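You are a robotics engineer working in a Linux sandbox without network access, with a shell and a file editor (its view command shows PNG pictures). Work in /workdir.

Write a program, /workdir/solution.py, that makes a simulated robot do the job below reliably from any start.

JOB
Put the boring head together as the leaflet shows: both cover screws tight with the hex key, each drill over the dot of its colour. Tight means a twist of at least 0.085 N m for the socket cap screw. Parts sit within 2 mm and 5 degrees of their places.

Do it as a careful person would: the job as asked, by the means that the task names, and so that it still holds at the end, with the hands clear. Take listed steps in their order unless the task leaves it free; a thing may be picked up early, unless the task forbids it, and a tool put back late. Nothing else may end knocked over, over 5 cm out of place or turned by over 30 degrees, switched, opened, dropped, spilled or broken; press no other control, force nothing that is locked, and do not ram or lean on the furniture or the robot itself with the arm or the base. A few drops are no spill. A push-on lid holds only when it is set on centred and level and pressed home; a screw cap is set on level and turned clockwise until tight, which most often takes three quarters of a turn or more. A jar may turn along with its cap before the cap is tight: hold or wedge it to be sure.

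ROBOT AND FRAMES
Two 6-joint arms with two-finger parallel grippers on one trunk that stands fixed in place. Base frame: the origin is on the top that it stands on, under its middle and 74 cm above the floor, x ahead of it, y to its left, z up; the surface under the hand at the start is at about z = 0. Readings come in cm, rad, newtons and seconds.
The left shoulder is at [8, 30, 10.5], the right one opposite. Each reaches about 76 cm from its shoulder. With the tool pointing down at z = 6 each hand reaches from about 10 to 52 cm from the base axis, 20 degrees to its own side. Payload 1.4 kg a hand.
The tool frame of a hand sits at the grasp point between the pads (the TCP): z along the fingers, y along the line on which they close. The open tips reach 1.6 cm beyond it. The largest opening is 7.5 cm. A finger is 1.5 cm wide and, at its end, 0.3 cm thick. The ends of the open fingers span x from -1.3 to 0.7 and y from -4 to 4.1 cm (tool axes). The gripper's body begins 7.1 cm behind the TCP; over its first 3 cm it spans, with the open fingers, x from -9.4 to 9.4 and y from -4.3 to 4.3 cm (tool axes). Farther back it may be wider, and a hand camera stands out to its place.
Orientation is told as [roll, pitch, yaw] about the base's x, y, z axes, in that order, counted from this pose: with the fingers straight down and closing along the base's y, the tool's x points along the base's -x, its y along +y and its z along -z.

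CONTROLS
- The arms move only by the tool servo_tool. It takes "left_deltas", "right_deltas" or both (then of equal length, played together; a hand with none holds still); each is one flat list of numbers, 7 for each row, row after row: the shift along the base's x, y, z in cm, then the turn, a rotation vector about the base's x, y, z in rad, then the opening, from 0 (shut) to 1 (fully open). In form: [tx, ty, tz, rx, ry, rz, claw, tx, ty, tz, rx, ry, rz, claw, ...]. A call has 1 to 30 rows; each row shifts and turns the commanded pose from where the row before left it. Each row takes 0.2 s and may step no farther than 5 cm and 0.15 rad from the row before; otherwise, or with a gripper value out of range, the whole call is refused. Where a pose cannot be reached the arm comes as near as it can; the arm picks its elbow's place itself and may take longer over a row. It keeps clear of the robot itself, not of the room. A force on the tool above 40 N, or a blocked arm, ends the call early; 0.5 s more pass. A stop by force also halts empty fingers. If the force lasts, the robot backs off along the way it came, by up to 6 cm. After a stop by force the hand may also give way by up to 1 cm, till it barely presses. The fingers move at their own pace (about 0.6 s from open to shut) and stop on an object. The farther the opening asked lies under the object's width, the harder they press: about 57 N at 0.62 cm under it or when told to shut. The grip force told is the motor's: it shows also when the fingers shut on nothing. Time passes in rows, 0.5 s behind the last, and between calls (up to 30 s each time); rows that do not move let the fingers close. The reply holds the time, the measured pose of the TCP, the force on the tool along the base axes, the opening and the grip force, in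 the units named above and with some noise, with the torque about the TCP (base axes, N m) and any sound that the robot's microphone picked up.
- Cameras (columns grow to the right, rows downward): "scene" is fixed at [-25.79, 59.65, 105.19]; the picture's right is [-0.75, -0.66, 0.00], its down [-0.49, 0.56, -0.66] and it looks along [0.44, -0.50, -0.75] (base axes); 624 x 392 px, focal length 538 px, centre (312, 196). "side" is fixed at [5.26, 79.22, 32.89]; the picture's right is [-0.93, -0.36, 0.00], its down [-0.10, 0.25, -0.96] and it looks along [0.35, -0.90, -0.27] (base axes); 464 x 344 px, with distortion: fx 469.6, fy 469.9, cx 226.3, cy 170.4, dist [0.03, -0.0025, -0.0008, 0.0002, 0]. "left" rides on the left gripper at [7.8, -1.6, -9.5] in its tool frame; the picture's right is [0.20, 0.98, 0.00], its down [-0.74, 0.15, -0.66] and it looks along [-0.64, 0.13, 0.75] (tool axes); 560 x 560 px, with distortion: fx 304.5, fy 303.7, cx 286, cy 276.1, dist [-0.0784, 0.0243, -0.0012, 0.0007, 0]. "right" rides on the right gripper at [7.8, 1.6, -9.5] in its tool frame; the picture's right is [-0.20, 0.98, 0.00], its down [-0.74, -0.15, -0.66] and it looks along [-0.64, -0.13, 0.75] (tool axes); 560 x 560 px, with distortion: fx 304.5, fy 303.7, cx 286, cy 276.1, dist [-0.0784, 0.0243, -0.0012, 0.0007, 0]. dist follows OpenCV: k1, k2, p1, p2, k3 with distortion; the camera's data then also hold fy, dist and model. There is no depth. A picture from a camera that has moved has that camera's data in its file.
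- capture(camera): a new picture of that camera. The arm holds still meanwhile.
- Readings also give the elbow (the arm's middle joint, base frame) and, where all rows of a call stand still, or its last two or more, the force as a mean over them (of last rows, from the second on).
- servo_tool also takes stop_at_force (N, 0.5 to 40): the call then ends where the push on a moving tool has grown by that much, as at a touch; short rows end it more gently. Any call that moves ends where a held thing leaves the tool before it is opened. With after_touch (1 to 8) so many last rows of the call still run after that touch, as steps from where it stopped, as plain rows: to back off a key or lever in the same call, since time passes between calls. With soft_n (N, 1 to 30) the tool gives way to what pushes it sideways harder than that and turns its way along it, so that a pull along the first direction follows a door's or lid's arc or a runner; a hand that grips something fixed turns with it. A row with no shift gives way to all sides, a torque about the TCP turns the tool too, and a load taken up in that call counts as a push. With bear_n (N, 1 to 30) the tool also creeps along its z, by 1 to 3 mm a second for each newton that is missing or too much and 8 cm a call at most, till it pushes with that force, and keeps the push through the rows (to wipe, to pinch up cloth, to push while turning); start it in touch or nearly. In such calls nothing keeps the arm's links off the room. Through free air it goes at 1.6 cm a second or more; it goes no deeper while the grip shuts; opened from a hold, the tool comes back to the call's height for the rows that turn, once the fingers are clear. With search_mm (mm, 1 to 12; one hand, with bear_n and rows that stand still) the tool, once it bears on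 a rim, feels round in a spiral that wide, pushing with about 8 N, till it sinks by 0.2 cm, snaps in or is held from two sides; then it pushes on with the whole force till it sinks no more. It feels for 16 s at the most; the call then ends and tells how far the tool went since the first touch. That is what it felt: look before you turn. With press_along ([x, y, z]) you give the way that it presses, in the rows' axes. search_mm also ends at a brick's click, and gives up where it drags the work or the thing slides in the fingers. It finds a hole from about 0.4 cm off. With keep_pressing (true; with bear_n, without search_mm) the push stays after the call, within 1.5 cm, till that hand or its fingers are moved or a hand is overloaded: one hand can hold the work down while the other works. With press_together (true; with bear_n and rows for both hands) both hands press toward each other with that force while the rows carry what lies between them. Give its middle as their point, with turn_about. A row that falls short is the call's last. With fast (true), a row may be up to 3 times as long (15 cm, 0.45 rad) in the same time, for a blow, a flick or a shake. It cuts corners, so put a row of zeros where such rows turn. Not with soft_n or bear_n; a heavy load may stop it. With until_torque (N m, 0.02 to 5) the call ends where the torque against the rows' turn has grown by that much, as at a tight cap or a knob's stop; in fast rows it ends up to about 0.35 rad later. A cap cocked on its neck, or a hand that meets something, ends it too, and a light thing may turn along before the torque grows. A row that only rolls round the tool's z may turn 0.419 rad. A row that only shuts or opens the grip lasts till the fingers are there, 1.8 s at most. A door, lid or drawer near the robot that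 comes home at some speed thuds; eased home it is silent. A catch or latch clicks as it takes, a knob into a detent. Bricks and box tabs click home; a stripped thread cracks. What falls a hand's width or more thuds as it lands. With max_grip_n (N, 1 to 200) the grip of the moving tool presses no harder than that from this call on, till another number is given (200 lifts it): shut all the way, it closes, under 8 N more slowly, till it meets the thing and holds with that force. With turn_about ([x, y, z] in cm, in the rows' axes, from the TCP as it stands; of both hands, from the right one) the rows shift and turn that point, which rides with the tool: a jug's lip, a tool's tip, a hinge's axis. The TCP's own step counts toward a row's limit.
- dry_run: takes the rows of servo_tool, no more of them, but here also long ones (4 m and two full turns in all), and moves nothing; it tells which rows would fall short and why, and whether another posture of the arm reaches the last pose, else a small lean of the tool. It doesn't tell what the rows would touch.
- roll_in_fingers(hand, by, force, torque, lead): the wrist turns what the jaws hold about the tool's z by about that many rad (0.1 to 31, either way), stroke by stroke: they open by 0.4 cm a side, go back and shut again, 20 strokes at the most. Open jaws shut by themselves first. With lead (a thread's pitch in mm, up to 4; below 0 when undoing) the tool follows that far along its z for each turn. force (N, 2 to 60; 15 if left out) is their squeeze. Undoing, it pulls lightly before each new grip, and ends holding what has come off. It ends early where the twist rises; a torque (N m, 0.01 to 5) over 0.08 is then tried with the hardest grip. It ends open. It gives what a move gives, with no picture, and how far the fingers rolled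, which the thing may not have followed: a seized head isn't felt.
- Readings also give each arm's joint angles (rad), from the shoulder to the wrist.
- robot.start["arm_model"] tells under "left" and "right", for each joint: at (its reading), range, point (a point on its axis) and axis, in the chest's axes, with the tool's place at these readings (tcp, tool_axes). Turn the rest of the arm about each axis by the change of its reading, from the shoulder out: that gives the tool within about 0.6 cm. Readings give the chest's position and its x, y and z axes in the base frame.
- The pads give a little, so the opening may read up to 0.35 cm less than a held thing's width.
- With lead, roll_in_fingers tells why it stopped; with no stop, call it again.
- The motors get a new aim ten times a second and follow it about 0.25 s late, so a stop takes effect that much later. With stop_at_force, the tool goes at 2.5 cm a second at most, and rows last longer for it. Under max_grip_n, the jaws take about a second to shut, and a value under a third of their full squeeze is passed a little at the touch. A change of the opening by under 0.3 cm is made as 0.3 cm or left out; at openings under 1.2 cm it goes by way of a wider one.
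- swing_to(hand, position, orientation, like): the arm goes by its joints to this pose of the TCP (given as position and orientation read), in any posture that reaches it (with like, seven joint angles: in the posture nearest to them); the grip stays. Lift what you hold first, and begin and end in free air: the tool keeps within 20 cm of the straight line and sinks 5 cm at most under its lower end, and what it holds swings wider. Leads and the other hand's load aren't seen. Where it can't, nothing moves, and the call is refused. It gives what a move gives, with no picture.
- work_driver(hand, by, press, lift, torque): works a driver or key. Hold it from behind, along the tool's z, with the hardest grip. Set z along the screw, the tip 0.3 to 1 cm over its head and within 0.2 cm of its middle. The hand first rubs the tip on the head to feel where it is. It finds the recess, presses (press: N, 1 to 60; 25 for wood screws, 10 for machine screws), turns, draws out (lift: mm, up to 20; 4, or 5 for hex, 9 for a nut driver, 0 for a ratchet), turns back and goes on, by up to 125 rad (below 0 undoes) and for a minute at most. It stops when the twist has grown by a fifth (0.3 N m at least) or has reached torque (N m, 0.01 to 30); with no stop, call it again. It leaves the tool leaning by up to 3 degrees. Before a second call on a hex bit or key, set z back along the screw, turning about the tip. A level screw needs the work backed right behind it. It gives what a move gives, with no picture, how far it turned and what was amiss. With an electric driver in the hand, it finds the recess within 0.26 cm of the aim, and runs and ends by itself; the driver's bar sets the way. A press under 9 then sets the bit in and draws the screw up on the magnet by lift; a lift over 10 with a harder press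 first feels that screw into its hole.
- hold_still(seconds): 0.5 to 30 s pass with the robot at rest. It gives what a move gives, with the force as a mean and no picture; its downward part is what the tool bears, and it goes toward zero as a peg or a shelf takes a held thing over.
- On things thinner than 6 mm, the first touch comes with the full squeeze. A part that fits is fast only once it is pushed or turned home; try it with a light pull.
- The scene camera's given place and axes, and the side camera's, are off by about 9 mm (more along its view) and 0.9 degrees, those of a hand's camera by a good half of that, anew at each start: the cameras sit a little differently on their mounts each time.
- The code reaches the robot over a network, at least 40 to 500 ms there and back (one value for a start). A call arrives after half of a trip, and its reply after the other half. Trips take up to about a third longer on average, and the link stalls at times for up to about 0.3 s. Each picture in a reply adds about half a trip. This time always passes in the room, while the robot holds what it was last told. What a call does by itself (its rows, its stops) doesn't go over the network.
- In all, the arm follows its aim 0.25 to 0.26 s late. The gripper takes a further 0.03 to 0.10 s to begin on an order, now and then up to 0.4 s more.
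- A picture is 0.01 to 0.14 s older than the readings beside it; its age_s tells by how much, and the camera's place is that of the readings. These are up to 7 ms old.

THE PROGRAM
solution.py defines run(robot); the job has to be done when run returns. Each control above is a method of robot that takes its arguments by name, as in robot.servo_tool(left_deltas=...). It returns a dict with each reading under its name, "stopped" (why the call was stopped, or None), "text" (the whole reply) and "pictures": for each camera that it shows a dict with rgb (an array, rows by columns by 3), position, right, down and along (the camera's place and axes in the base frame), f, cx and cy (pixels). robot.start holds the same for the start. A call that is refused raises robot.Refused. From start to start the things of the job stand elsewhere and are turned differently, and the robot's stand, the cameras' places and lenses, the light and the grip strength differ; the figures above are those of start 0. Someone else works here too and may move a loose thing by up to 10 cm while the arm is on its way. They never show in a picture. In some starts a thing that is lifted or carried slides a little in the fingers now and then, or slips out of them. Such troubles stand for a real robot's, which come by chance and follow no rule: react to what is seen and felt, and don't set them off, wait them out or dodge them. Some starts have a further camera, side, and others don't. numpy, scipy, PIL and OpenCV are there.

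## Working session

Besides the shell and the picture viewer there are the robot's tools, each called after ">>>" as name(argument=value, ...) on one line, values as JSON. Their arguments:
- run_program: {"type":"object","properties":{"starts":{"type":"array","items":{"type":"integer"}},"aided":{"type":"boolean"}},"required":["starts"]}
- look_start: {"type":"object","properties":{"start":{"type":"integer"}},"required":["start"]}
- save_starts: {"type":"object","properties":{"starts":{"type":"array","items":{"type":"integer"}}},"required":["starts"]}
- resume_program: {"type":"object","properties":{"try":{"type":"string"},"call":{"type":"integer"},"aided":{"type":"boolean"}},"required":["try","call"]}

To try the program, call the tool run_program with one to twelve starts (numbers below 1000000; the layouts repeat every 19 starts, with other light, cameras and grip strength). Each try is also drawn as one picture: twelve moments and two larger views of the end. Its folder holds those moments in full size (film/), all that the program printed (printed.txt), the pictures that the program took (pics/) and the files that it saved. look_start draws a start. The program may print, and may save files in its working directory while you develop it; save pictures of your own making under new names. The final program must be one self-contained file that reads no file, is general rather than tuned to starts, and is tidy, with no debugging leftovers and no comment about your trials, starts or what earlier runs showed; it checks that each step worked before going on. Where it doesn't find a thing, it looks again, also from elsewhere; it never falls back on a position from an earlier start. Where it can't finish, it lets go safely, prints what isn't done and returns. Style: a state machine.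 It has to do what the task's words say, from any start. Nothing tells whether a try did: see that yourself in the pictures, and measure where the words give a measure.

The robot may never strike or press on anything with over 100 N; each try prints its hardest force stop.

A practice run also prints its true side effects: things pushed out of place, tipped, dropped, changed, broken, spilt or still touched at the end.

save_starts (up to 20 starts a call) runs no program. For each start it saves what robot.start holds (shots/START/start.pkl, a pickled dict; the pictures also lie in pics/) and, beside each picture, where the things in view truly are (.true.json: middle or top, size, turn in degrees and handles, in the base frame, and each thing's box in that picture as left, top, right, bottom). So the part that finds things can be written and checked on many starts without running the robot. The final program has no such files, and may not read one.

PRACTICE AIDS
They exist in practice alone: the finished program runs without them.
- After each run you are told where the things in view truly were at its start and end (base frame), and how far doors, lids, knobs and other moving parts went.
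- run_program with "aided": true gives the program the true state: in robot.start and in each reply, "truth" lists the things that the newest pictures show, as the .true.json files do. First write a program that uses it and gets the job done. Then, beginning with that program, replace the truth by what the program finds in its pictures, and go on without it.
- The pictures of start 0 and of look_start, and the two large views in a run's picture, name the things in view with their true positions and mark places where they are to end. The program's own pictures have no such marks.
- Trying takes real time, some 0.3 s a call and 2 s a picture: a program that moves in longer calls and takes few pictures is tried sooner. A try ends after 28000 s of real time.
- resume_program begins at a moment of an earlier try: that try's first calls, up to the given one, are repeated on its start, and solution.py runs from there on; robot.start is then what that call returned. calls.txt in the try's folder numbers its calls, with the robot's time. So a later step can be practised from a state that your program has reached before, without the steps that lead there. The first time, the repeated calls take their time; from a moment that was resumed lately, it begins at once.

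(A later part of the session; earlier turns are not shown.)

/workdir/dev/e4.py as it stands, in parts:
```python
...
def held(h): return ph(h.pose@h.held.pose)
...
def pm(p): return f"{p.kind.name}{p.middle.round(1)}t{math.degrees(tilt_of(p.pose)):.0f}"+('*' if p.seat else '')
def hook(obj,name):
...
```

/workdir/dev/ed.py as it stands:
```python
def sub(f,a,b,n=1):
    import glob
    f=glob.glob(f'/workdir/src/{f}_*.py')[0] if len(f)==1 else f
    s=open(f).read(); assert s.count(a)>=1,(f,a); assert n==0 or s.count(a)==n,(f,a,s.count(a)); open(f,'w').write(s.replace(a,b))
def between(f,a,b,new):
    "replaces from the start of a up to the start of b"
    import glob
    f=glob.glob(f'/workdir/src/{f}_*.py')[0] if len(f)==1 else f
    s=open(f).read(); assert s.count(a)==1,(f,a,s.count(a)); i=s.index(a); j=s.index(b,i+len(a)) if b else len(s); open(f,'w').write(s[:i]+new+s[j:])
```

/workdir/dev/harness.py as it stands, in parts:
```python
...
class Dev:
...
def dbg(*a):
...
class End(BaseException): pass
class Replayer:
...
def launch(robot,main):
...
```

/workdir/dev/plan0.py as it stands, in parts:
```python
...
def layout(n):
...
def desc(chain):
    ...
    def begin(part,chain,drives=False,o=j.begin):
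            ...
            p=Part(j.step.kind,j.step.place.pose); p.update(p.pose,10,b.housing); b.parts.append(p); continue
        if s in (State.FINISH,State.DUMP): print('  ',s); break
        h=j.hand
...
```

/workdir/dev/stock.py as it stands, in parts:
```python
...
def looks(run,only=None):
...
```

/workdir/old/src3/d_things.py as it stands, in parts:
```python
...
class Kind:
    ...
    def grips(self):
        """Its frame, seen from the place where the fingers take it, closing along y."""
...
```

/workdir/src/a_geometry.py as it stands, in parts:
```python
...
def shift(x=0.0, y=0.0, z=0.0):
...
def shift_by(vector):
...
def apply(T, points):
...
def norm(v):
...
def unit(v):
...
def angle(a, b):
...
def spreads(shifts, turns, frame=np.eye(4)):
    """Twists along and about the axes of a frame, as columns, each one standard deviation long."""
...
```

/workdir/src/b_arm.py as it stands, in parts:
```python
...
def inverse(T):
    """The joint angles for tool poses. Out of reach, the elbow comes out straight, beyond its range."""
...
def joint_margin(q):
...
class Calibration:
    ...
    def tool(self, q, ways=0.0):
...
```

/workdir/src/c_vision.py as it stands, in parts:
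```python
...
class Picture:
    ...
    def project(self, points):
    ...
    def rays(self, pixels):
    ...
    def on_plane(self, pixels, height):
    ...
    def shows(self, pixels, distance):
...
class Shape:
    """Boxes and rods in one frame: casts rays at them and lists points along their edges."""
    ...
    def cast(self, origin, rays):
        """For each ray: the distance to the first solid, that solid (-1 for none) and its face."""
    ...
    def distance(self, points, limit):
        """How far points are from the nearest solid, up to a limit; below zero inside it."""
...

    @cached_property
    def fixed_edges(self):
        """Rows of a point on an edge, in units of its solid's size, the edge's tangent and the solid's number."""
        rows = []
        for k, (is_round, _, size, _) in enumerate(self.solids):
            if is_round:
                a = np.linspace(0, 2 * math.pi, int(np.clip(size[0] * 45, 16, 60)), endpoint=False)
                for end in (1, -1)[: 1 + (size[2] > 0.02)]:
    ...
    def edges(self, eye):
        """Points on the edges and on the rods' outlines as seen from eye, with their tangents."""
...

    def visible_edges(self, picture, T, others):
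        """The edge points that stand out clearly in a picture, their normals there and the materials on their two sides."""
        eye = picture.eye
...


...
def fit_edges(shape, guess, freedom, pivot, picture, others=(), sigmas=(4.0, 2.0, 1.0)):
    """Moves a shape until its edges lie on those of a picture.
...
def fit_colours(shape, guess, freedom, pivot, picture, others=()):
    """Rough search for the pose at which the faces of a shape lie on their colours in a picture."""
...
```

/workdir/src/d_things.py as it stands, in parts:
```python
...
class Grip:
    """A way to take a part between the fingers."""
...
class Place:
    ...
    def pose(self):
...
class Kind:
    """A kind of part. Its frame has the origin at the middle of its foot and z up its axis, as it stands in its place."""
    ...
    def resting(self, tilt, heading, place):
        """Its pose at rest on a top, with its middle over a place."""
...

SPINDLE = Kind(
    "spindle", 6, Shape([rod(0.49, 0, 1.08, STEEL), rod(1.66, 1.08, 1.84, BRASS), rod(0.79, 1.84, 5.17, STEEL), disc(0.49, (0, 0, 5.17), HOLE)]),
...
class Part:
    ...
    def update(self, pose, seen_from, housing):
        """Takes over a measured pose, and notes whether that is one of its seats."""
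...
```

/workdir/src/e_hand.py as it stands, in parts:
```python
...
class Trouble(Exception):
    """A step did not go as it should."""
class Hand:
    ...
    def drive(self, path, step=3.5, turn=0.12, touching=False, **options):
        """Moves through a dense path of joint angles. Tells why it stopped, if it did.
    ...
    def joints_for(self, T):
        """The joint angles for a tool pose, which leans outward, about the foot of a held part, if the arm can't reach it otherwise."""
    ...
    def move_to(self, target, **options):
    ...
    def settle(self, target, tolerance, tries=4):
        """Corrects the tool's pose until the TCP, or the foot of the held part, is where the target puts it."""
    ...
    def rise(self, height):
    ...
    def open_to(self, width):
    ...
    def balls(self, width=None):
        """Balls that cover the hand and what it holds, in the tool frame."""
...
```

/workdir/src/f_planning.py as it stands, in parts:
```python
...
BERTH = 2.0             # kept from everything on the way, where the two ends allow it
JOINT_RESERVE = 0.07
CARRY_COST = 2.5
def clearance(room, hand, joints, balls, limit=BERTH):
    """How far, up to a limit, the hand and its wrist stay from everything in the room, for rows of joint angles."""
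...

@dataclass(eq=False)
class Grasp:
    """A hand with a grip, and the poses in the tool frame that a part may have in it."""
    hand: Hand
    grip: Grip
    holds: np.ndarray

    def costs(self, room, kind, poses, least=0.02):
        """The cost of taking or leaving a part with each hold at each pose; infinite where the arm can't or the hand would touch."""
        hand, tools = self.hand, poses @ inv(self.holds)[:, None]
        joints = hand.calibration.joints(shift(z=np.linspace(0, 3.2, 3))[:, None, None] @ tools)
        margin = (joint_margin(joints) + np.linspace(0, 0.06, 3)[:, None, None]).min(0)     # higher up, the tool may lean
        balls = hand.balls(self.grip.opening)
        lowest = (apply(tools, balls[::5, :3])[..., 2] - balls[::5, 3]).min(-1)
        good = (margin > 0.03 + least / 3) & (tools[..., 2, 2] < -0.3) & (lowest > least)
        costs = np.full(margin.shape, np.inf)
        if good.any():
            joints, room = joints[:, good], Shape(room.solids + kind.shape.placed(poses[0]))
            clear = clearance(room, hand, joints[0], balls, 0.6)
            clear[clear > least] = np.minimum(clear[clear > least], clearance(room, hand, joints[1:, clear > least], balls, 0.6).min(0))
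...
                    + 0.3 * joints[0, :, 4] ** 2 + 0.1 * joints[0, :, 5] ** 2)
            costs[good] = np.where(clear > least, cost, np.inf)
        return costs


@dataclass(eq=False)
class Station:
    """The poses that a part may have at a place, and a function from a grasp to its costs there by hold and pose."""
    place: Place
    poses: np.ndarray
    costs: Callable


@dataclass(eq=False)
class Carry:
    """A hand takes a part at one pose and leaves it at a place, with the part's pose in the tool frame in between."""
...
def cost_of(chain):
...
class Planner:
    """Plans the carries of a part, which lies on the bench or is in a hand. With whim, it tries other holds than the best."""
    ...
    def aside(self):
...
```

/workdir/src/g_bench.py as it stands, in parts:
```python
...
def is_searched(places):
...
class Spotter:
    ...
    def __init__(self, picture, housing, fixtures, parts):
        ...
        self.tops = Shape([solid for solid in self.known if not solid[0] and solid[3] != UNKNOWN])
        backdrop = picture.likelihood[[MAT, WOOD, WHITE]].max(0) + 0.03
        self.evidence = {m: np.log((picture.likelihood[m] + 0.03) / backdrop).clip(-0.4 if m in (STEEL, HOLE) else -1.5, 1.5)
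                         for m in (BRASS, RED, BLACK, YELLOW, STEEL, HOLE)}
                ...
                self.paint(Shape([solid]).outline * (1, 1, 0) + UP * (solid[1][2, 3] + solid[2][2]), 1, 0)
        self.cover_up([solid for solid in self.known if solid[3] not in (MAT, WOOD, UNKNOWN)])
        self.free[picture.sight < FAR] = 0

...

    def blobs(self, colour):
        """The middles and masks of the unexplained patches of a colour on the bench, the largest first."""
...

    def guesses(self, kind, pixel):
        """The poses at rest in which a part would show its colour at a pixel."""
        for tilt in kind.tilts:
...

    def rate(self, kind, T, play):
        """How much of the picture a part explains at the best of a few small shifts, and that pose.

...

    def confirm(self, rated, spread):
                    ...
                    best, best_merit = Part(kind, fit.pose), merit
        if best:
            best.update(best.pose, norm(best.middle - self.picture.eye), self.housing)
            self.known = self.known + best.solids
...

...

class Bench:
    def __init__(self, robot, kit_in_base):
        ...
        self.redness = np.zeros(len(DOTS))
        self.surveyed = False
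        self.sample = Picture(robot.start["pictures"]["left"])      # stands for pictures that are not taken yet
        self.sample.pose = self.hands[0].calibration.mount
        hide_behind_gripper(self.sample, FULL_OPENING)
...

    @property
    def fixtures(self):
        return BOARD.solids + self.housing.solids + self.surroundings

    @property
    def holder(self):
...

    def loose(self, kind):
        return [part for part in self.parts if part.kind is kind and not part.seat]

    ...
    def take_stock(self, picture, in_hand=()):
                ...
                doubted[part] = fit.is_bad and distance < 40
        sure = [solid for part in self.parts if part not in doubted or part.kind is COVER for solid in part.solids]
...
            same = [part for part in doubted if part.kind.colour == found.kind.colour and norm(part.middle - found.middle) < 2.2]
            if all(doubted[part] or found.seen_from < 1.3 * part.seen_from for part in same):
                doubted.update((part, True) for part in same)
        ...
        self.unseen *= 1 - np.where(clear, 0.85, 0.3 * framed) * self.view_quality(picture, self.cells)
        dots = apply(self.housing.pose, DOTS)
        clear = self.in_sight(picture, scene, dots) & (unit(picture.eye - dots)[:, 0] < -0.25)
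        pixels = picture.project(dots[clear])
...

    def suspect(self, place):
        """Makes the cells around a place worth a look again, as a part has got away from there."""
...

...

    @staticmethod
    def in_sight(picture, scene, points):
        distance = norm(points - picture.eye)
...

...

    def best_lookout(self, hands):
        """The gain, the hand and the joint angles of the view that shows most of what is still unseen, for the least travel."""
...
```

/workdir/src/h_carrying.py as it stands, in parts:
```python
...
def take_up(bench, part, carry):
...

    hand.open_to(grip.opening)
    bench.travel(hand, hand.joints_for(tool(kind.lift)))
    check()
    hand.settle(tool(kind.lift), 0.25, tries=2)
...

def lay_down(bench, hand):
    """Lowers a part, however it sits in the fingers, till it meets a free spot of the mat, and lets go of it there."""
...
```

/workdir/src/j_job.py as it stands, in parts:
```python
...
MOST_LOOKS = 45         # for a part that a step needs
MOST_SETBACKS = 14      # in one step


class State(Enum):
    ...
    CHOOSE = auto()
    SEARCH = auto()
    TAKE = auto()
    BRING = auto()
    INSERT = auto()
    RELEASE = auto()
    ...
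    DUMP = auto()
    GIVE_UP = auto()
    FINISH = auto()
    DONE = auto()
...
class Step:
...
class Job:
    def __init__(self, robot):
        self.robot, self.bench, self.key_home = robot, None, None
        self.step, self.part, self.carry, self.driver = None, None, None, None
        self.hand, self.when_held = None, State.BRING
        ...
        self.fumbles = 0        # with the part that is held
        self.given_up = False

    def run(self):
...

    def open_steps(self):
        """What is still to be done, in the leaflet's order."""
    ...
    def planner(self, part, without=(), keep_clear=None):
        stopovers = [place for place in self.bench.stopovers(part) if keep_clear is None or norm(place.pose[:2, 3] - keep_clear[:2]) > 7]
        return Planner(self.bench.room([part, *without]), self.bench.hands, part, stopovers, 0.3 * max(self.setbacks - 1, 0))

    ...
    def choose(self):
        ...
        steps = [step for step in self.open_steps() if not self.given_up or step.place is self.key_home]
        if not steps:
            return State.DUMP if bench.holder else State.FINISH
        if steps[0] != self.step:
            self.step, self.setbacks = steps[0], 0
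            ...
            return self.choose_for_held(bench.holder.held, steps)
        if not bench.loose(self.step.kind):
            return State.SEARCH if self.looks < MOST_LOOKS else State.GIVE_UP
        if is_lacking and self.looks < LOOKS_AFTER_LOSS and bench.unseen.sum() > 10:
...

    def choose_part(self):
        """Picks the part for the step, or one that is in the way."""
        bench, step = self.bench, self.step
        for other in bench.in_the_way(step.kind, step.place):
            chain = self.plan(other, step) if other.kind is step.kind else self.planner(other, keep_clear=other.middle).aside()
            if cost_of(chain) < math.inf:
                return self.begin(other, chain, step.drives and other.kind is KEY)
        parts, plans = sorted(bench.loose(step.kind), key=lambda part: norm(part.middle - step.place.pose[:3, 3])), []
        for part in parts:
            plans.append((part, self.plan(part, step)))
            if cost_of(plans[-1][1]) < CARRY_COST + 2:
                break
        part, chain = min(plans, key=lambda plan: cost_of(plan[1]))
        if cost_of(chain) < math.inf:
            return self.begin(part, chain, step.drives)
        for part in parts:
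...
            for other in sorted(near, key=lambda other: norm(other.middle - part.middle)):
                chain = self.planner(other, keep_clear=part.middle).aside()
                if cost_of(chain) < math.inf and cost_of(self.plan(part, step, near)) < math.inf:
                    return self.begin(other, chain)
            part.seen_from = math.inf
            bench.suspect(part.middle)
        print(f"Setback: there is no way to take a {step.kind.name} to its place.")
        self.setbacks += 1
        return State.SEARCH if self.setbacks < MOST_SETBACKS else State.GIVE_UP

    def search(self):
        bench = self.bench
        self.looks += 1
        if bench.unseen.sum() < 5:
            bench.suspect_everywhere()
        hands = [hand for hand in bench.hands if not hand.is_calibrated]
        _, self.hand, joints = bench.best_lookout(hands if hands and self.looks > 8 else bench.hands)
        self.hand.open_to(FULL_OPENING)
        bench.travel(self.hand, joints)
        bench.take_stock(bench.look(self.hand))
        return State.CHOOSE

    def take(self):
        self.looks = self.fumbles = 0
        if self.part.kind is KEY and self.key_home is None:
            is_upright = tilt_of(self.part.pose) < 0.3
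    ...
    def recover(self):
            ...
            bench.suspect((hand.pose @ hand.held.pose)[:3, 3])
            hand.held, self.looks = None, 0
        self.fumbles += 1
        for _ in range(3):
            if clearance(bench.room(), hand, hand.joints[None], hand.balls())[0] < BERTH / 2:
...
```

View /workdir/v/a.png

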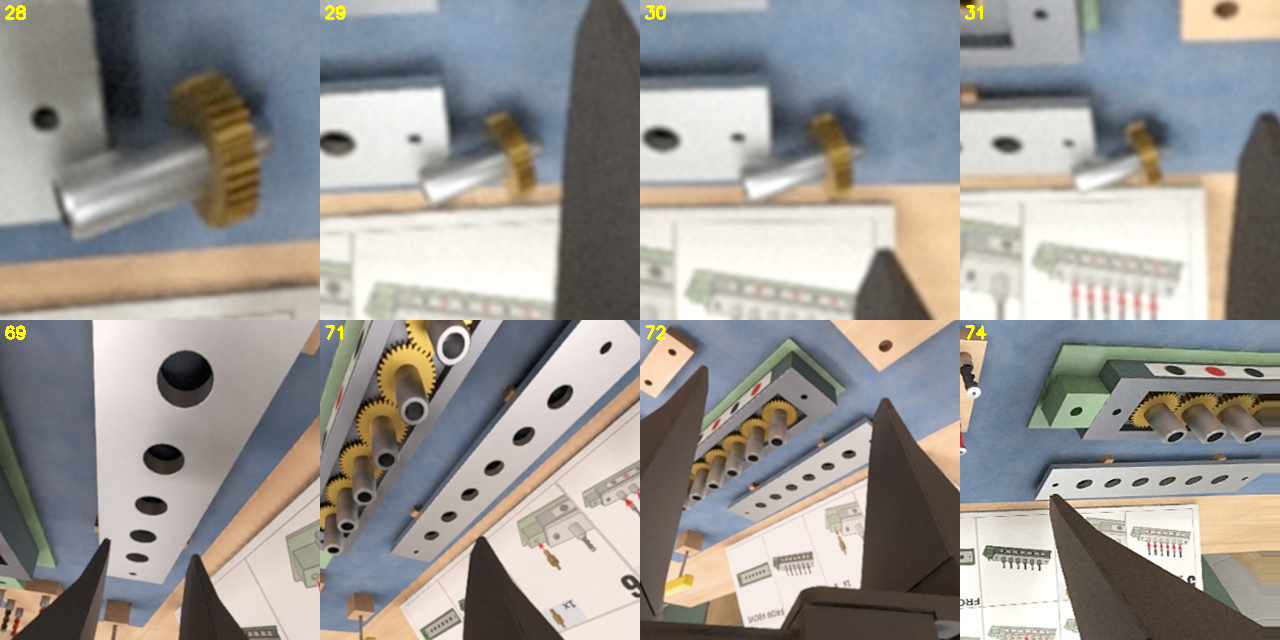

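```bash
cd /workdir/dev; cat > /tmp/e.py <<'E'
from ed import *
sub('c','''    def visible_edges(self, picture, T, others):
        """The edge points that stand out''','''    @cached_property
    def skin(self):
        """Points on the edges and along the sides of the rods."""
        return np.vstack([self.edges(eye)[0][::5] for eye in FAR * np.eye(3)[:2]])

    def visible_edges(self, picture, T, others):
        """The edge points that stand out''')
sub('g','''        backdrop = picture.likelihood[[MAT, WOOD, WHITE]].max(0) + 0.03
''','''        backdrop = picture.likelihood[[MAT, WOOD, WHITE]].max(0) + 0.03
''')
between('g','    def blobs(self, colour):','    def guesses(','''    def blobs(self, mask, least, most):
        """The middles and masks of the unexplained patches on the bench whose area is within limits, the largest first."""
        mask = cv2.morphologyEx(mask.astype(np.uint8) * self.free, cv2.MORPH_CLOSE, np.ones((3, 3)))
        _, labels, stats, centres = cv2.connectedComponentsWithStats(mask)
        places = self.picture.on_plane(centres[1:], 3.5)
        distances = norm(places - self.picture.eye)
        areas = stats[1:, cv2.CC_STAT_AREA] * (distances / self.picture.f) ** 2
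        good = (areas > least) & (areas < most) & (distances < 55) & is_searched(places)
        return [(centres[k + 1], labels == k + 1) for k in np.argsort(-areas * good)[:12] if good[k]]

''')
sub('g','    def guesses(self, kind, pixel):\n        """The poses at rest in which','    def resting(self, kind, pixel):\n        """The poses on a top in which')
sub('g','''    def rate(self, kind, T, play):''','''    def propped(self, kind, pixel):
        """The same for a part that leans on something: turned any way, and as far back as there is room for it."""
        known, eye, ray = Shape(self.known), self.picture.eye, self.picture.rays([pixel])
        depths = known.cast(eye, ray)[0] - np.arange(0, 7, 0.25)
        turns = rz(np.arange(0, 2 * math.pi, math.pi / 8))[:, None] @ ry(np.arange(0.35, 3, 0.35)) @ shift_by(-kind.mark)
        poses = shift_by(eye + depths[:, None] * ray) @ turns.reshape(-1, 1, 4, 4)
        has_room = known.distance(apply(poses, kind.shape.skin), 0.2).min(-1) > -0.08
        return [row[free.argmax()] for row, free in zip(poses, has_room) if free.any() and depths[0] < 36]

    def rate(self, kind, T, play):''')
between('g','        if best:\n            best.update(','class Bench:','''        return best and self.accept(best)

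    def accept(self, part):
        part.update(part.pose, norm(part.middle - self.picture.eye), self.housing)
        self.known = self.known + part.solids
        self.cover_up(part.solids)
        return part

    def find_cover(self):
        """Tries the places where the cover may have been let go of, and large patches of bare metal."""
        picture, seat, fits = self.picture, self.housing.seats[COVER][0], []
        guesses = [COVER_STRIPS, seat.pose, shift(z=seat.depth) @ seat.pose]
        is_metal = picture.likelihood[[STEEL, WHITE]].max(0) > 0.1 + picture.likelihood[[MAT, WOOD]].max(0)
        for _, patch in self.blobs(is_metal, 15, 250)[:3]:
            middle, sides, turn = cv2.minAreaRect(picture.on_plane(np.argwhere(patch)[:, ::-1], 2.5)[:, :2].astype(np.float32))
            guesses.append(shift(*middle, 1.7) @ rz(math.radians(turn + 90 * (sides[0] > sides[1]))))
        for T in guesses:
            middle = apply(T, COVER.middle)
            freedom = np.c_[spreads((1, 2.5, 0.3), (0.05, 0.25, 0.08), T), np.r_[2.5 * unit(picture.eye - middle), 0, 0, 0]]
            for start in (T, fit_colours(COVER.shape, T, freedom, middle, picture, self.known)):
                fits.append(fit_edges(COVER.shape, start, freedom / 3, middle, picture, self.known, (6, 3, 1.5, 1)))
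        fits = [fit for fit in fits if fit.count > 120 and fit.support > 0.68
                and Shape(self.known).distance(apply(fit.pose, COVER.shape.outline), 1).min() > -0.4]
        return fits and self.accept(Part(COVER, max(fits, key=lambda fit: fit.found * fit.support ** 2).pose))

    def parts(self, missed):
        """The parts that show anew. For the kinds that are missed, it also tries the poses that only a fall leads to."""
        found = [self.find_cover()] if COVER in missed else []
        found += [self.confirm([(*self.rate(kind, socket.pose, 0.15), kind)], 0.1) for kind in KINDS if kind.is_round for socket in kind.sockets
                  if norm(socket.pose[:3, 3] - self.picture.eye) < 50
                  and abs(Shape(self.known).distance(apply(socket.pose, kind.middle + UP * 0.7), 1)) > 0.5]
        for colour in (BRASS, YELLOW, RED, BLACK):
            for pixel, patch in self.blobs((self.evidence[colour] > 0.9) & (self.picture.likelihood[colour] > 0.15), 0.25, 30):
                for guesses, kinds in ((self.resting, KINDS), (self.propped, missed)):
                    if self.free[patch].mean() > 0.5:
                        found.append(self.confirm([(*self.rate(kind, T, 0.3 * kind.grips[0].width + 0.2), kind) for kind in kinds
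                                                   if kind.colour == colour for T in guesses(kind, pixel)], 0.25))
        return [part for part in found if part]


''')
sub('g','''        for found in Spotter(picture, self.housing, fixtures, sure).parts():''','''        missed = [kind for kind in KINDS if self.surveyed and (self.lacks(kind) or any(part.kind is kind for part in doubted))]
        for found in Spotter(picture, self.housing, fixtures, sure).parts(missed):''')
sub('g',"if part not in doubted or part.kind is COVER for solid","if part not in doubted for solid")
sub('g',"missed = [kind for kind in KINDS if self.surveyed and (self.lacks(kind) or any(part.kind is kind for part in doubted))]","missed = [kind for kind in KINDS if (self.surveyed and self.lacks(kind)) or any(part.kind is kind for part in doubted)]")
sub('g',"        self.cover_up([solid for solid in self.known if solid[3] not in (MAT, WOOD, UNKNOWN)])","        self.cover_up([solid for solid in self.known if solid[3] not in (MAT, WOOD)])")
E
PYTHONPATH=$PYTHONPATH:. python /tmp/e.py
cat > /tmp/a.py <<'E'
from stock import *
ims=[];idx=[]
for run,kind,lo,hi in (('029_start47',SPINDLE,28,45),('029_start49',COVER,69,114)):
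  for p,d in looks(run,range(lo,hi)):
    if d['held']: continue
    t=time.time(); sp=Spotter(p,d['H'],d['fixtures'],[s for q in d['parts'] for s in q.solids]); F=sp.parts([kind])
    tr=lambda q:[ph(x.pose) for x in d['truth'] if x.kind is q.kind and norm(x.middle-q.middle)<2]
    if F or norm(p.eye-(11,8,2))<40 and p.shows(p.project(np.array([11,8,2.])),999): print(d['npic'],f'{time.time()-t:.1f}s',[(q.kind.name,ph(q.pose),round(q.seen_from),tr(q)) for q in F])
E
PYTHONPATH=$PYTHONPATH:. python /tmp/a.py
```

```text
28 0.4s [('spindle', '[11.79 16.32 2.15] t68.6 h-87', 20, ['[14.39 13.67 1.93] t68.0 h177'])]
29 0.3s []
30 0.2s []
32 0.4s []
33 0.5s []
34 0.2s []
35 0.4s [('spindle', '[11.82 16.25 2.03] t67.7 h-88', 20, ['[14.39 13.67 1.93] t68.0 h177'])]
42 0.3s [('screw', '[7.73 10.77 1.16] t80.2 h-77', 35, [])]
69 0.8s [('cover', '[10.65 0.09 1.79] t0.2 h52', 14, ['[10.60 0.10 1.80] t0.0 h0'])]
70 0.7s [('cover', '[10.69 0.07 1.77] t0.3 h123', 36, ['[10.60 0.10 1.80] t0.0 h0'])]
71 1.2s [('cover', '[10.66 0.10 1.79] t0.2 h66', 28, ['[10.60 0.10 1.80] t0.0 h0'])]
72 1.1s [('cover', '[10.84 -0.10 1.61] t0.6 h143', 38, ['[10.60 0.10 1.80] t0.0 h0'])]
73 1.1s [('cover', '[10.81 -0.04 1.68] t0.5 h98', 47, ['[10.60 0.10 1.80] t0.0 h0'])]
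74 1.1s [('cover', '[10.65 0.13 1.77] t0.5 h6', 44, ['[10.60 0.10 1.80] t0.0 h0'])]
75 0.9s [('cover', '[10.70 0.16 1.75] t0.2 h-43', 34, ['[10.60 0.10 1.80] t0.0 h0'])]
77 1.0s [('cover', '[10.59 0.10 1.81] t0.3 h133', 43, ['[10.60 0.10 1.80] t0.0 h0'])]
78 1.4s [('cover', '[10.67 0.04 1.78] t0.3 h99', 29, ['[10.60 0.10 1.80] t0.0 h0'])]
80 1.1s [('cover', '[10.63 0.10 1.82] t0.5 h5', 32, ['[10.60 0.10 1.80] t0.0 h0'])]
81 1.1s [('cover', '[10.59 0.10 1.81] t0.3 h92', 36, ['[10.60 0.10 1.80] t0.0 h0'])]
83 0.7s [('cover', '[10.71 0.32 1.70] t0.2 h-81', 46, ['[10.60 0.10 1.80] t0.0 h0'])]
84 1.3s [('cover', '[10.65 0.11 1.80] t0.2 h-1', 33, ['[10.60 0.10 1.80] t0.0 h0'])]
86 1.1s [('cover', '[10.85 -0.03 1.64] t0.5 h129', 46, ['[10.60 0.10 1.80] t0.0 h0'])]
89 1.2s [('cover', '[10.72 0.03 1.76] t0.7 h128', 44, ['[10.60 0.10 1.80] t0.0 h0'])]
90 1.4s [('cover', '[10.67 0.06 1.78] t0.3 h90', 29, ['[10.60 0.10 1.80] t0.0 h0'])]
91 1.3s [('cover', '[10.71 0.09 1.76] t0.6 h150', 47, ['[10.60 0.10 1.80] t0.0 h0'])]
92 1.1s [('cover', '[10.66 0.10 1.78] t0.2 h49', 38, ['[10.60 0.10 1.80] t0.0 h0'])]
94 1.0s [('cover', '[10.69 0.01 1.78] t0.5 h115', 40, ['[10.60 0.10 1.80] t0.0 h0'])]
95 1.1s [('cover', '[10.74 0.06 1.74] t0.4 h95', 43, ['[10.60 0.10 1.80] t0.0 h0'])]
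96 1.0s [('cover', '[10.57 0.09 1.83] t0.3 h129', 42, ['[10.60 0.10 1.80] t0.0 h0'])]
97 0.7s [('cover', '[10.71 0.35 1.69] t0.2 h-82', 46, ['[10.60 0.10 1.80] t0.0 h0'])]
98 1.2s [('cover', '[10.64 0.12 1.81] t0.3 h-8', 33, ['[10.60 0.10 1.80] t0.0 h0'])]
100 1.1s [('cover', '[10.79 0.01 1.66] t0.4 h124', 38, ['[10.60 0.10 1.80] t0.0 h0'])]
102 1.0s [('cover', '[10.63 0.11 1.81] t0.4 h4', 32, ['[10.60 0.10 1.80] t0.0 h0'])]
103 0.9s [('cover', '[10.64 0.11 1.79] t0.1 h75', 49, ['[10.60 0.10 1.80] t0.0 h0'])]
105 1.0s [('cover', '[10.74 0.04 1.72] t0.3 h95', 38, ['[10.60 0.10 1.80] t0.0 h0'])]
106 1.1s [('cover', '[10.65 0.12 1.79] t0.3 h135', 40, ['[10.60 0.10 1.80] t0.0 h0'])]
108 1.0s [('cover', '[10.66 0.10 1.79] t0.0 h128', 39, ['[10.60 0.10 1.80] t0.0 h0'])]
109 1.0s [('cover', '[10.63 0.11 1.81] t0.5 h3', 32, ['[10.60 0.10 1.80] t0.0 h0'])]
110 0.8s [('cover', '[10.78 0.20 1.66] t0.4 h18', 40, ['[10.60 0.10 1.80] t0.0 h0'])]
111 0.9s [('cover', '[10.72 -0.05 1.73] t0.5 h128', 42, ['[10.60 0.10 1.80] t0.0 h0'])]
112 1.2s [('cover', '[10.85 -0.12 1.60] t0.7 h145', 38, ['[10.60 0.10 1.80] t0.0 h0'])]
113 1.1s [('cover', '[10.71 0.19 1.72] t0.3 h-6', 44, ['[10.60 0.10 1.80] t0.0 h0'])]
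```

```bash
cd /workdir/dev; cat > /tmp/e.py <<'E'
from ed import *
# --- pushes
s=open('/workdir/src/f_planning.py').read().rstrip('\n')
s+='''


@dataclass(eq=False)
class Push:
    """A hand with shut fingers goes down to a pose beside a part and moves on from there along a level way."""
    hand: Hand = None
    start: np.ndarray = None
    way: np.ndarray = None
    cost: float = math.inf


def plan_push(room, hands, part, whim):
    """The push that takes a part, which no grip can get at, to where there is most room around it."""
    things, random = Shape([solid for solid in room.solids if solid[2].max() < 30]), np.random.default_rng(round(100 * whim))
    skin, lengths, best = apply(part.pose, part.kind.shape.skin), np.arange(0, 5.1, 0.5), Push()
    low, high = skin[:, 2].min(), min(skin[:, 2].max(), skin[:, 2].min() + 2.5)
    turns = (rz(np.arange(0, 2 * math.pi, math.pi / 4))[:, None] @ ry(np.array([-0.45, 0, 0.45]))).reshape(-1, 4, 4) @ DOWN @ shift(z=-1.6)
    for along in rz(np.arange(0, 2 * math.pi, math.pi / 8)):
        ways = lengths[:, None] * along[:3, 0]
        gaps = things.distance(skin + ways[:, None], 2.5).min(1)
        gains = gaps - 0.05 * lengths - 0.1 * abs(part.middle[0] + ways[:, 0] + 4)
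        gains[(lengths < 1.5) | (np.minimum.accumulate(gaps) < min(gaps[0], 0) - 0.1)] = -np.inf
        way, cost = ways[gains.argmax()], whim * random.random() - 3 * gains.max()
        if cost < best.cost:
            local = (skin - part.middle) @ along[:3, :3]
            behind = part.middle + along[:3, 0] * (local[abs(local[:, 1]) < 0.8, 0].min() - 0.9)
            tools = (shift(*behind[:2], low + (high - low) * np.array([0.2, 0.4, 0.7]))[:, None] @ turns).reshape(-1, 4, 4)
            for hand in hands:
                grasp = Grasp(hand, SHUT, inv(tools) @ part.pose)
                costs = cost + sum(grasp.costs(room, part.kind, shift_by(share * way)[None] @ part.pose)[:, 0] for share in (0, 0.5, 1)) / 3
                costs += tools[:, 2, 3] - tools[:, 2, 3].min()
                if costs.min() < best.cost:
                    best = Push(hand, tools[costs.argmin()], way + 0.5 * along[:3, 0], costs.min())
    return best
'''
open('/workdir/src/f_planning.py','w').write(s+'\n\n')
sub('d','SPINDLE = Kind(','SHUT = Grip(0.0, 0.0, (), spare=0.0)\n\nSPINDLE = Kind(')
sub('h','''def lay_down(bench, hand):''','''def nudge(bench, part, push):
    """Pushes a part along stretch by stretch, and no farther than it goes easily."""
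    hand, over = push.hand, shift(z=3.2) @ push.start
    hand.open_to(0)
    bench.travel(hand, hand.joints_for(over))
    bench.look(hand)
    hand.settle(over, 0.25, tries=2)
    hand.move_to(shift(z=0.3) @ push.start)
    hand.settle(push.start, 0.1, tries=2)
    along, gone = unit(push.way), 0.0
    while gone < norm(push.way) - 0.3:
        hand.move_to(shift_by((gone + STRETCH) * along) @ push.start, step=0.4, touching=True)
        before, gone = gone, (hand.pose - push.start)[:3, 3] @ along
        if gone < before + 0.15:
            break
    hand.move_to(shift_by((gone - 0.4) * along) @ push.start)
    hand.rise(5)
    hand.open_to(FULL_OPENING)
    bench.parts.remove(part)
    bench.suspect(part.middle + push.way)
    bench.take_stock(bench.look(hand))


def lay_down(bench, hand):''')
sub('h','''        hand.open_to(grip.opening)
        bench.suspect(part.middle)
        raise trouble''','''        if hand.width < 0.15:
            bench.empty_grasps.append(part.middle)
        hand.open_to(grip.opening)
        bench.suspect(part.middle)
        raise trouble''')
# --- bench
sub('g',"        self.surveyed = False\n","        self.surveyed = False\n        self.empty_grasps = []      # where the fingers have shut on nothing\n")
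sub('g','''            if all(doubted[part] or found.seen_from < 1.3 * part.seen_from for part in same):''','''            is_real = sum(norm(place - found.middle) < 0.7 for place in self.empty_grasps) < 2
            if is_real and all(doubted[part] or found.seen_from < 1.3 * part.seen_from for part in same):''')
between('g','        dots = apply(self.housing.pose, DOTS)\n        clear','    def suspect(self, place):','''        clear = self.dots_in_sight(picture, scene)
        pixels = picture.project(apply(self.housing.pose, DOTS[clear]))
        self.redness[clear] += picture.rate(pixels, RED) - picture.rate(pixels, BLACK)

''')
sub('g','''    @staticmethod
    def view_quality(''','''    def dots_in_sight(self, picture, scene):
        dots = apply(self.housing.pose, DOTS)
        return self.in_sight(picture, scene, dots) & (unit(picture.eye - dots)[:, 0] < -0.25) & (norm(picture.eye - dots) < 45)

    @staticmethod
    def view_quality(''')
sub('g','''    def loose(self, kind):''','''    @property
    def unread_dots(self):
        return (abs(self.redness) < 1.0) | ((self.redness > 0).sum() != RED_DRILL.count)

    def loose(self, kind):''')
between('g','    def best_lookout(self, hands):','','''    def worth_for_search(self, picture):
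        return self.unseen @ (self.view_quality(picture, self.cells) * picture.shows(picture.project(self.cells), FAR / 2))

    def worth_for_dots(self, picture):
        return (self.dots_in_sight(picture, Shape(self.solids())) & self.unread_dots).sum()

    def worth_for_check(self, picture):
        middles = np.array([part.middle for part in self.parts if not self.is_fast(part)])
        return np.interp(norm(middles - picture.eye), (23, 26), (1, 0)) @ picture.shows(picture.project(middles), FAR / 2)

    def best_lookout(self, hands, worth):
        """The hand and the joint angles of the view that is worth most, for the least travel."""
        room, views = self.room(), []
        poses = np.array([rz(azimuth) @ shift(reach, 0, height - 10.5) @ ry(-lean) @ rz(roll) @ DOWN for reach, height, lean in LOOKOUTS
                          for azimuth in np.arange(-1.2, 1.21, 0.3) for roll in (-0.7, 0, 0.7)])
        for hand in hands:
            joints = inverse(poses)
            joints = joints[(joint_margin(joints) > JOINT_RESERVE) & (clearance(room, hand, joints, hand.balls()) >= BERTH - 0.2)]
            for q, T in zip(joints, hand.calibration.tool(joints)):
                self.sample.pose, travel = T @ hand.calibration.mount, abs(q - hand.joints).max()
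                views.append((worth(self.sample) * (travel > 0.2) / (3 + travel), hand, q))
        return max(views, key=lambda view: view[0])[1:]


''')
# --- job
sub('j','    SEARCH = auto()\n','    SEARCH = auto()\n    READ_DOTS = auto()\n    NUDGE = auto()\n')
sub('j','    GIVE_UP = auto()\n','    INSPECT = auto()\n    GIVE_UP = auto()\n')
sub('j','MOST_SETBACKS = 14      # in one step\n','MOST_SETBACKS = 14      # in one step\nFINAL_LOOKS = 3\n')
sub('j','self.step, self.part, self.carry, self.driver = None, None, None, None','self.step = self.part = self.carry = self.push = self.driver = None')
sub('j','        self.given_up = False\n','        self.inspections = 0    # since the last part was taken\n        self.given_up = False\n')
sub('j','''        if not steps:
            return State.DUMP if bench.holder else State.FINISH
''','''        if not steps:
            return State.DUMP if bench.holder else State.INSPECT if self.inspections < FINAL_LOOKS else State.FINISH
''')
sub('j','''        if not bench.loose(self.step.kind):
''','''        if self.step.kind in (RED_DRILL, BLACK_DRILL) and bench.unread_dots.any():
            return State.READ_DOTS if self.looks < MOST_LOOKS else State.GIVE_UP
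        if not bench.loose(self.step.kind):
''')
sub('j','''        return Planner(self.bench.room([part, *without]), self.bench.hands, part, stopovers, 0.3 * max(self.setbacks - 1, 0))''','''        return Planner(self.bench.room([part, *without]), self.bench.hands, part, stopovers, self.whim)''')
sub('j','''    def open_steps(self):''','''    @property
    def whim(self):
        return 0.3 * max(self.setbacks - 1, 0)

    def open_steps(self):''')
between('j','    def choose_part(self):','    def take(self):','''    def choose_part(self):
        """Picks the part for the step, or one that is in the way."""
        bench, step = self.bench, self.step
        for other in bench.in_the_way(step.kind, step.place):
            chain = self.plan(other, step) if other.kind is step.kind else self.planner(other, keep_clear=other.middle).aside()
            return self.begin(other, chain, step.drives and other.kind is KEY) if cost_of(chain) < math.inf else self.choose_push([other])
        parts, plans = sorted(bench.loose(step.kind), key=lambda part: norm(part.middle - step.place.pose[:3, 3])), []
        for part in parts:
            plans.append((part, self.plan(part, step)))
            if cost_of(plans[-1][1]) < CARRY_COST + 2:
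                break
        part, chain = min(plans, key=lambda plan: cost_of(plan[1]))
        if cost_of(chain) < math.inf:
            return self.begin(part, chain, step.drives)
        for part in parts:
            near = [other for other in bench.parts if other is not part and not other.seat and norm(other.middle - part.middle) < 12]
            if near and cost_of(self.plan(part, step, near)) < math.inf:
                for other in sorted(near, key=lambda other: norm(other.middle - part.middle)):
                    chain = self.planner(other, keep_clear=part.middle).aside()
                    if cost_of(chain) < math.inf:
                        return self.begin(other, chain)
        return self.choose_push(parts)

    def choose_push(self, parts):
        """Parts that can't be gripped are looked at again from close by, and then pushed to where they can."""
        bench = self.bench
        print(f"Setback: there is no way to grip the {parts[0].kind.name}.")
        self.setbacks += 1
        if self.setbacks >= MOST_SETBACKS:
            return State.GIVE_UP
        for self.part in parts * (self.setbacks >= 2):
            self.push = plan_push(bench.room([self.part]), bench.hands, self.part, self.whim)
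            if self.push.cost < math.inf and self.part.seen_from < 30:
                return State.NUDGE
        for part in parts:
            part.seen_from = math.inf
        middles = np.array([part.middle for part in parts])
        return self.look_out(bench.hands, lambda picture: picture.shows(picture.project(middles), FAR / 2) @ norm(middles - picture.eye) ** -2)

    def look_out(self, hands, worth):
        self.looks += 1
        self.hand, joints = self.bench.best_lookout(hands, worth)
        self.hand.open_to(FULL_OPENING)
        self.bench.travel(self.hand, joints)
        self.bench.take_stock(self.bench.look(self.hand))
        return State.CHOOSE

    def search(self):
        bench = self.bench
        if bench.unseen.sum() < 5:
            bench.suspect_everywhere()
        hands = [hand for hand in bench.hands if not hand.is_calibrated]
        return self.look_out(hands if hands and self.looks > 8 else bench.hands, bench.worth_for_search)

    def read_dots(self):
        return self.look_out(self.bench.hands, self.bench.worth_for_dots)

    def inspect(self):
        self.inspections += 1
        return self.look_out(self.bench.hands, self.bench.worth_for_check)

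    def nudge(self):
        self.hand, self.looks = self.push.hand, 0
        nudge(self.bench, self.part, self.push)
        return State.CHOOSE

''')
sub('j',"self.looks = self.fumbles = 0\n","self.looks = self.fumbles = self.inspections = 0\n")
sub('j','''            hand.held, self.looks = None, 0
''','''            hand.held, self.looks = None, 0
            hand.rise(3)
''')
E
PYTHONPATH=$PYTHONPATH:. python /tmp/e.py
cat >> e4.py <<'E'
@hook(Job,'nudge')
def _(o,j):
    dbg('  push',pm(j.part),j.push.hand.name,ph(j.push.start),j.push.way,j.push.cost); return o(j)
def chaos(robot,p=0.25,kinds=KINDS,most=4):
    "lets go of held parts on their way, to practise what follows a fall"
    rnd=np.random.default_rng(int(robot.start['pictures']['scene']['rgb'].sum())); n=[0]
    @hook(Bench,'follow')
    def _(o,b,h,path):
        if h.held and h.held.kind in kinds and len(path)>4 and n[0]<most and rnd.random()<(p if h.held.kind is not COVER else 2*p):
            n[0]+=1; h.drive(path[1:rnd.integers(3,len(path))]); dbg('CHAOS',h.held.kind.name,held(h))
            h.open_to(h.width+2); h.open_to(0); raise Trouble('chaos: still held')
        o(b,h,path)
E
cat > ../solution.py <<'E'
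import sys; sys.path.insert(0,'/workdir/dev')
from e4 import *
def run(robot):
    Dev.limit=2600; launch(robot, lambda r: Job(r).run())
E
timeout 500 python plan0.py 0 12 | cut -c1-200; cat > /tmp/a.py <<'E'
from plan0 import *
b=layout(10); j=Job(None); j.bench=b
for T,k in ((SCREW.resting(1.4,math.radians(-123),(-6.7,33.7,0.9)),SCREW),(SCREW.resting(1.4,math.pi/2,(-4.3,3,0.9)),SCREW),(SPINDLE.resting(1.78,math.pi/2,(5.6,0,0.9)),SPINDLE),(RED_DRILL.resting(1.6,math.pi/2,(7.0,0,0.9)),RED_DRILL),(shift(5.3,0,2.6)@ry(0.6),COVER)):
    p=Part(k,T); keep=b.parts; b.parts=[q for q in keep if k is not COVER or q.kind is not COVER]+[p]; t=time.time()
    print(k.name,desc(j.plan(p,Step(k,b.housing.seats[k][1 if k is SCREW else 0]))),f'{time.time()-t:.1f}'); t=time.time()
    u=plan_push(b.room([p]),b.hands,p,0); print('   push',u.hand and (u.hand.name,ph(u.start),u.way,u.cost),f'{time.time()-t:.1f}'); b.parts=keep
E
PYTHONPATH=$PYTHONPATH:. python /tmp/a.py
```

```text
LAYOUT 0 (37.5, -5) ['screw']
   STUCK put the screw into its place at y = 11.2 cm in the head []
   1s key : key [10.50 -27.00 1.10] t0.0 h0 r g8.2 lean-11 c0.8 @[0.00 -11.20 4.00] t0.0 h0
   1s key : key [0.13 0.00 5.54] t168.5 h180 r g8.2 lean-11 c0.1 @[-10.00 5.50 0.90] t0.0 h0 > l g8.2 lean-11 c0.1 @[0.00 11.20 4.00] t0.0 h0
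   1s key : key [-10.00 5.50 0.90] t0.0 h0 l g8.2 lean-11 c0.1 @[0.00 11.20 4.00] t0.0 h0
   2s red drill : key [0.13 0.00 5.54] t168.5 h180 l g8.2 lean-11 c0.1 @[-10.00 1.00 0.90] t0.0 h0
screw NONE 0.1
   push None 0.4
screw NONE 0.1
   push ('right', '[-4.30 0.43 3.09] t154.2 h90', array([0., 2., 0.]), np.float64(1.5947158740204421)) 0.4
spindle l g3.9 lean75 c2.2 @[-13.29 14.21 1.30] t44.7 h45 > l g3.9 lean-30 c0.4 @[0.00 -8.00 2.08] t0.0 h0 5.5
   push ('left', '[5.60 3.59 3.01] t180.0 h0', array([-0., -2.,  0.]), np.float64(2.0227355965791163)) 0.2
red drill NONE 0.1
   push ('left', '[7.00 -3.76 2.92] t180.0 h-90', array([0., 2., 0.]), np.float64(3.5862864874290543)) 0.4
cover NONE 0.0
   push ('right', '[8.90 -0.70 3.00] t154.2 h90', array([-2.5,  0. ,  0. ]), np.float64(3.429154663363965)) 0.4Traceback (most recent call last):
  File "/workdir/dev/plan0.py", line 49, in <module>
    p=Part(h.held.kind,j.carry.put.pose); p.update(p.pose,10,b.housing); b.parts.append(p); h.held=None
           ^^^^^^^^^^^
AttributeError: 'NoneType' object has no attribute 'kind'
/workdir/src/f_planning.py:90: RuntimeWarning: invalid value encountered in arccos
  cost = (np.interp(margin[good], (0.0, 0.1, 0.3), (4, 1, 0)) + 3 * np.maximum(0.5 - clear, 0) + np.arccos(-tools[good][:, 2, 2]) ** 2
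```

```bash
cd /workdir/dev; python - <<'E'
from ed import *
sub('f',"np.arccos(-tools[good][:, 2, 2]) ** 2","angle(tools[good][:, :3, 2], -UP) ** 2")
sub('plan0.py',"(State.FINISH,State.DUMP)","(State.FINISH,State.DUMP,State.INSPECT,State.NUDGE)")
sub('/tmp/a.py',"b=layout(10);","b=layout(10); b.parts=[p for p in b.parts if p.kind not in (SCREW,SPINDLE)];")
E
PYTHONPATH=$PYTHONPATH:. python /tmp/a.py; cat > /tmp/r.py <<'E'
from e4 import *
Dev.draw=False; Dev.out='/workdir/v/x'; os.makedirs(Dev.out,exist_ok=True)
@hook(Job,'choose')
def _(o,j):
    if Dev.n>40: raise End('enough')
    return o(j)
try: Job(Replayer('029_start45')).run()
except End as e: print(e,Dev.n)
E
PYTHONPATH=$PYTHONPATH:. python /tmp/r.py | cut -c1-150 | tail -n 8
```

```text
screw l g0.65 lean90 c5.7 @[-12.31 12.19 1.16] t80.2 h-135 > l g1.7 lean-45 c1.9 @[0.00 11.20 4.00] t0.0 h0 1.7
   push ('left', '[-8.59 31.81 3.09] t154.2 h45', array([3.18, 3.18, 0.  ]), np.float64(-6.082008198415765)) 0.1
screw NONE 0.1
   push ('left', '[-4.09 0.81 3.09] t154.2 h45', array([-2.1 ,  5.08,  0.  ]), np.float64(-3.14133029930499)) 0.4
spindle l g3.9 lean75 c2.2 @[-14.29 10.21 1.30] t44.7 h45 > l g3.9 lean-30 c0.4 @[0.00 -8.00 2.08] t0.0 h0 5.3
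   push ('left', '[5.60 3.59 3.01] t180.0 h0', array([-0., -2.,  0.]), np.float64(2.0227355965831166)) 0.2
red drill NONE 0.1
   push ('left', '[7.00 -3.76 2.92] t180.0 h-90', array([0., 2., 0.]), np.float64(3.5862864874330542)) 0.4
cover NONE 0.0
   push ('left', '[8.90 -0.00 3.16] t180.0 h-90', array([-2.5,  0. ,  0. ]), np.float64(3.1081649366844974)) 0.3
#15 p4 24s SEARCH
#18 p5 28s SEARCH
#22 p6 35s   stock  +black drill[ -3.  -27.4   4. ]t1(err [-0.   -0.03 -0.05] true t0) +index pin[  5.3 -29.7   3.3]t1(err [-0.01 -0.   -0.05] true t0
#22 p6 35s SEARCH
#25 p7 40s SEARCH
#28 p8 45s   stock  +spindle[ 8.1 37.5  3.5]t0(err [-0.02 -0.04 -0.02] true t0)
#28 p8 45s SEARCH
diverged at 30: servo_tool recorded, capture called 30
```

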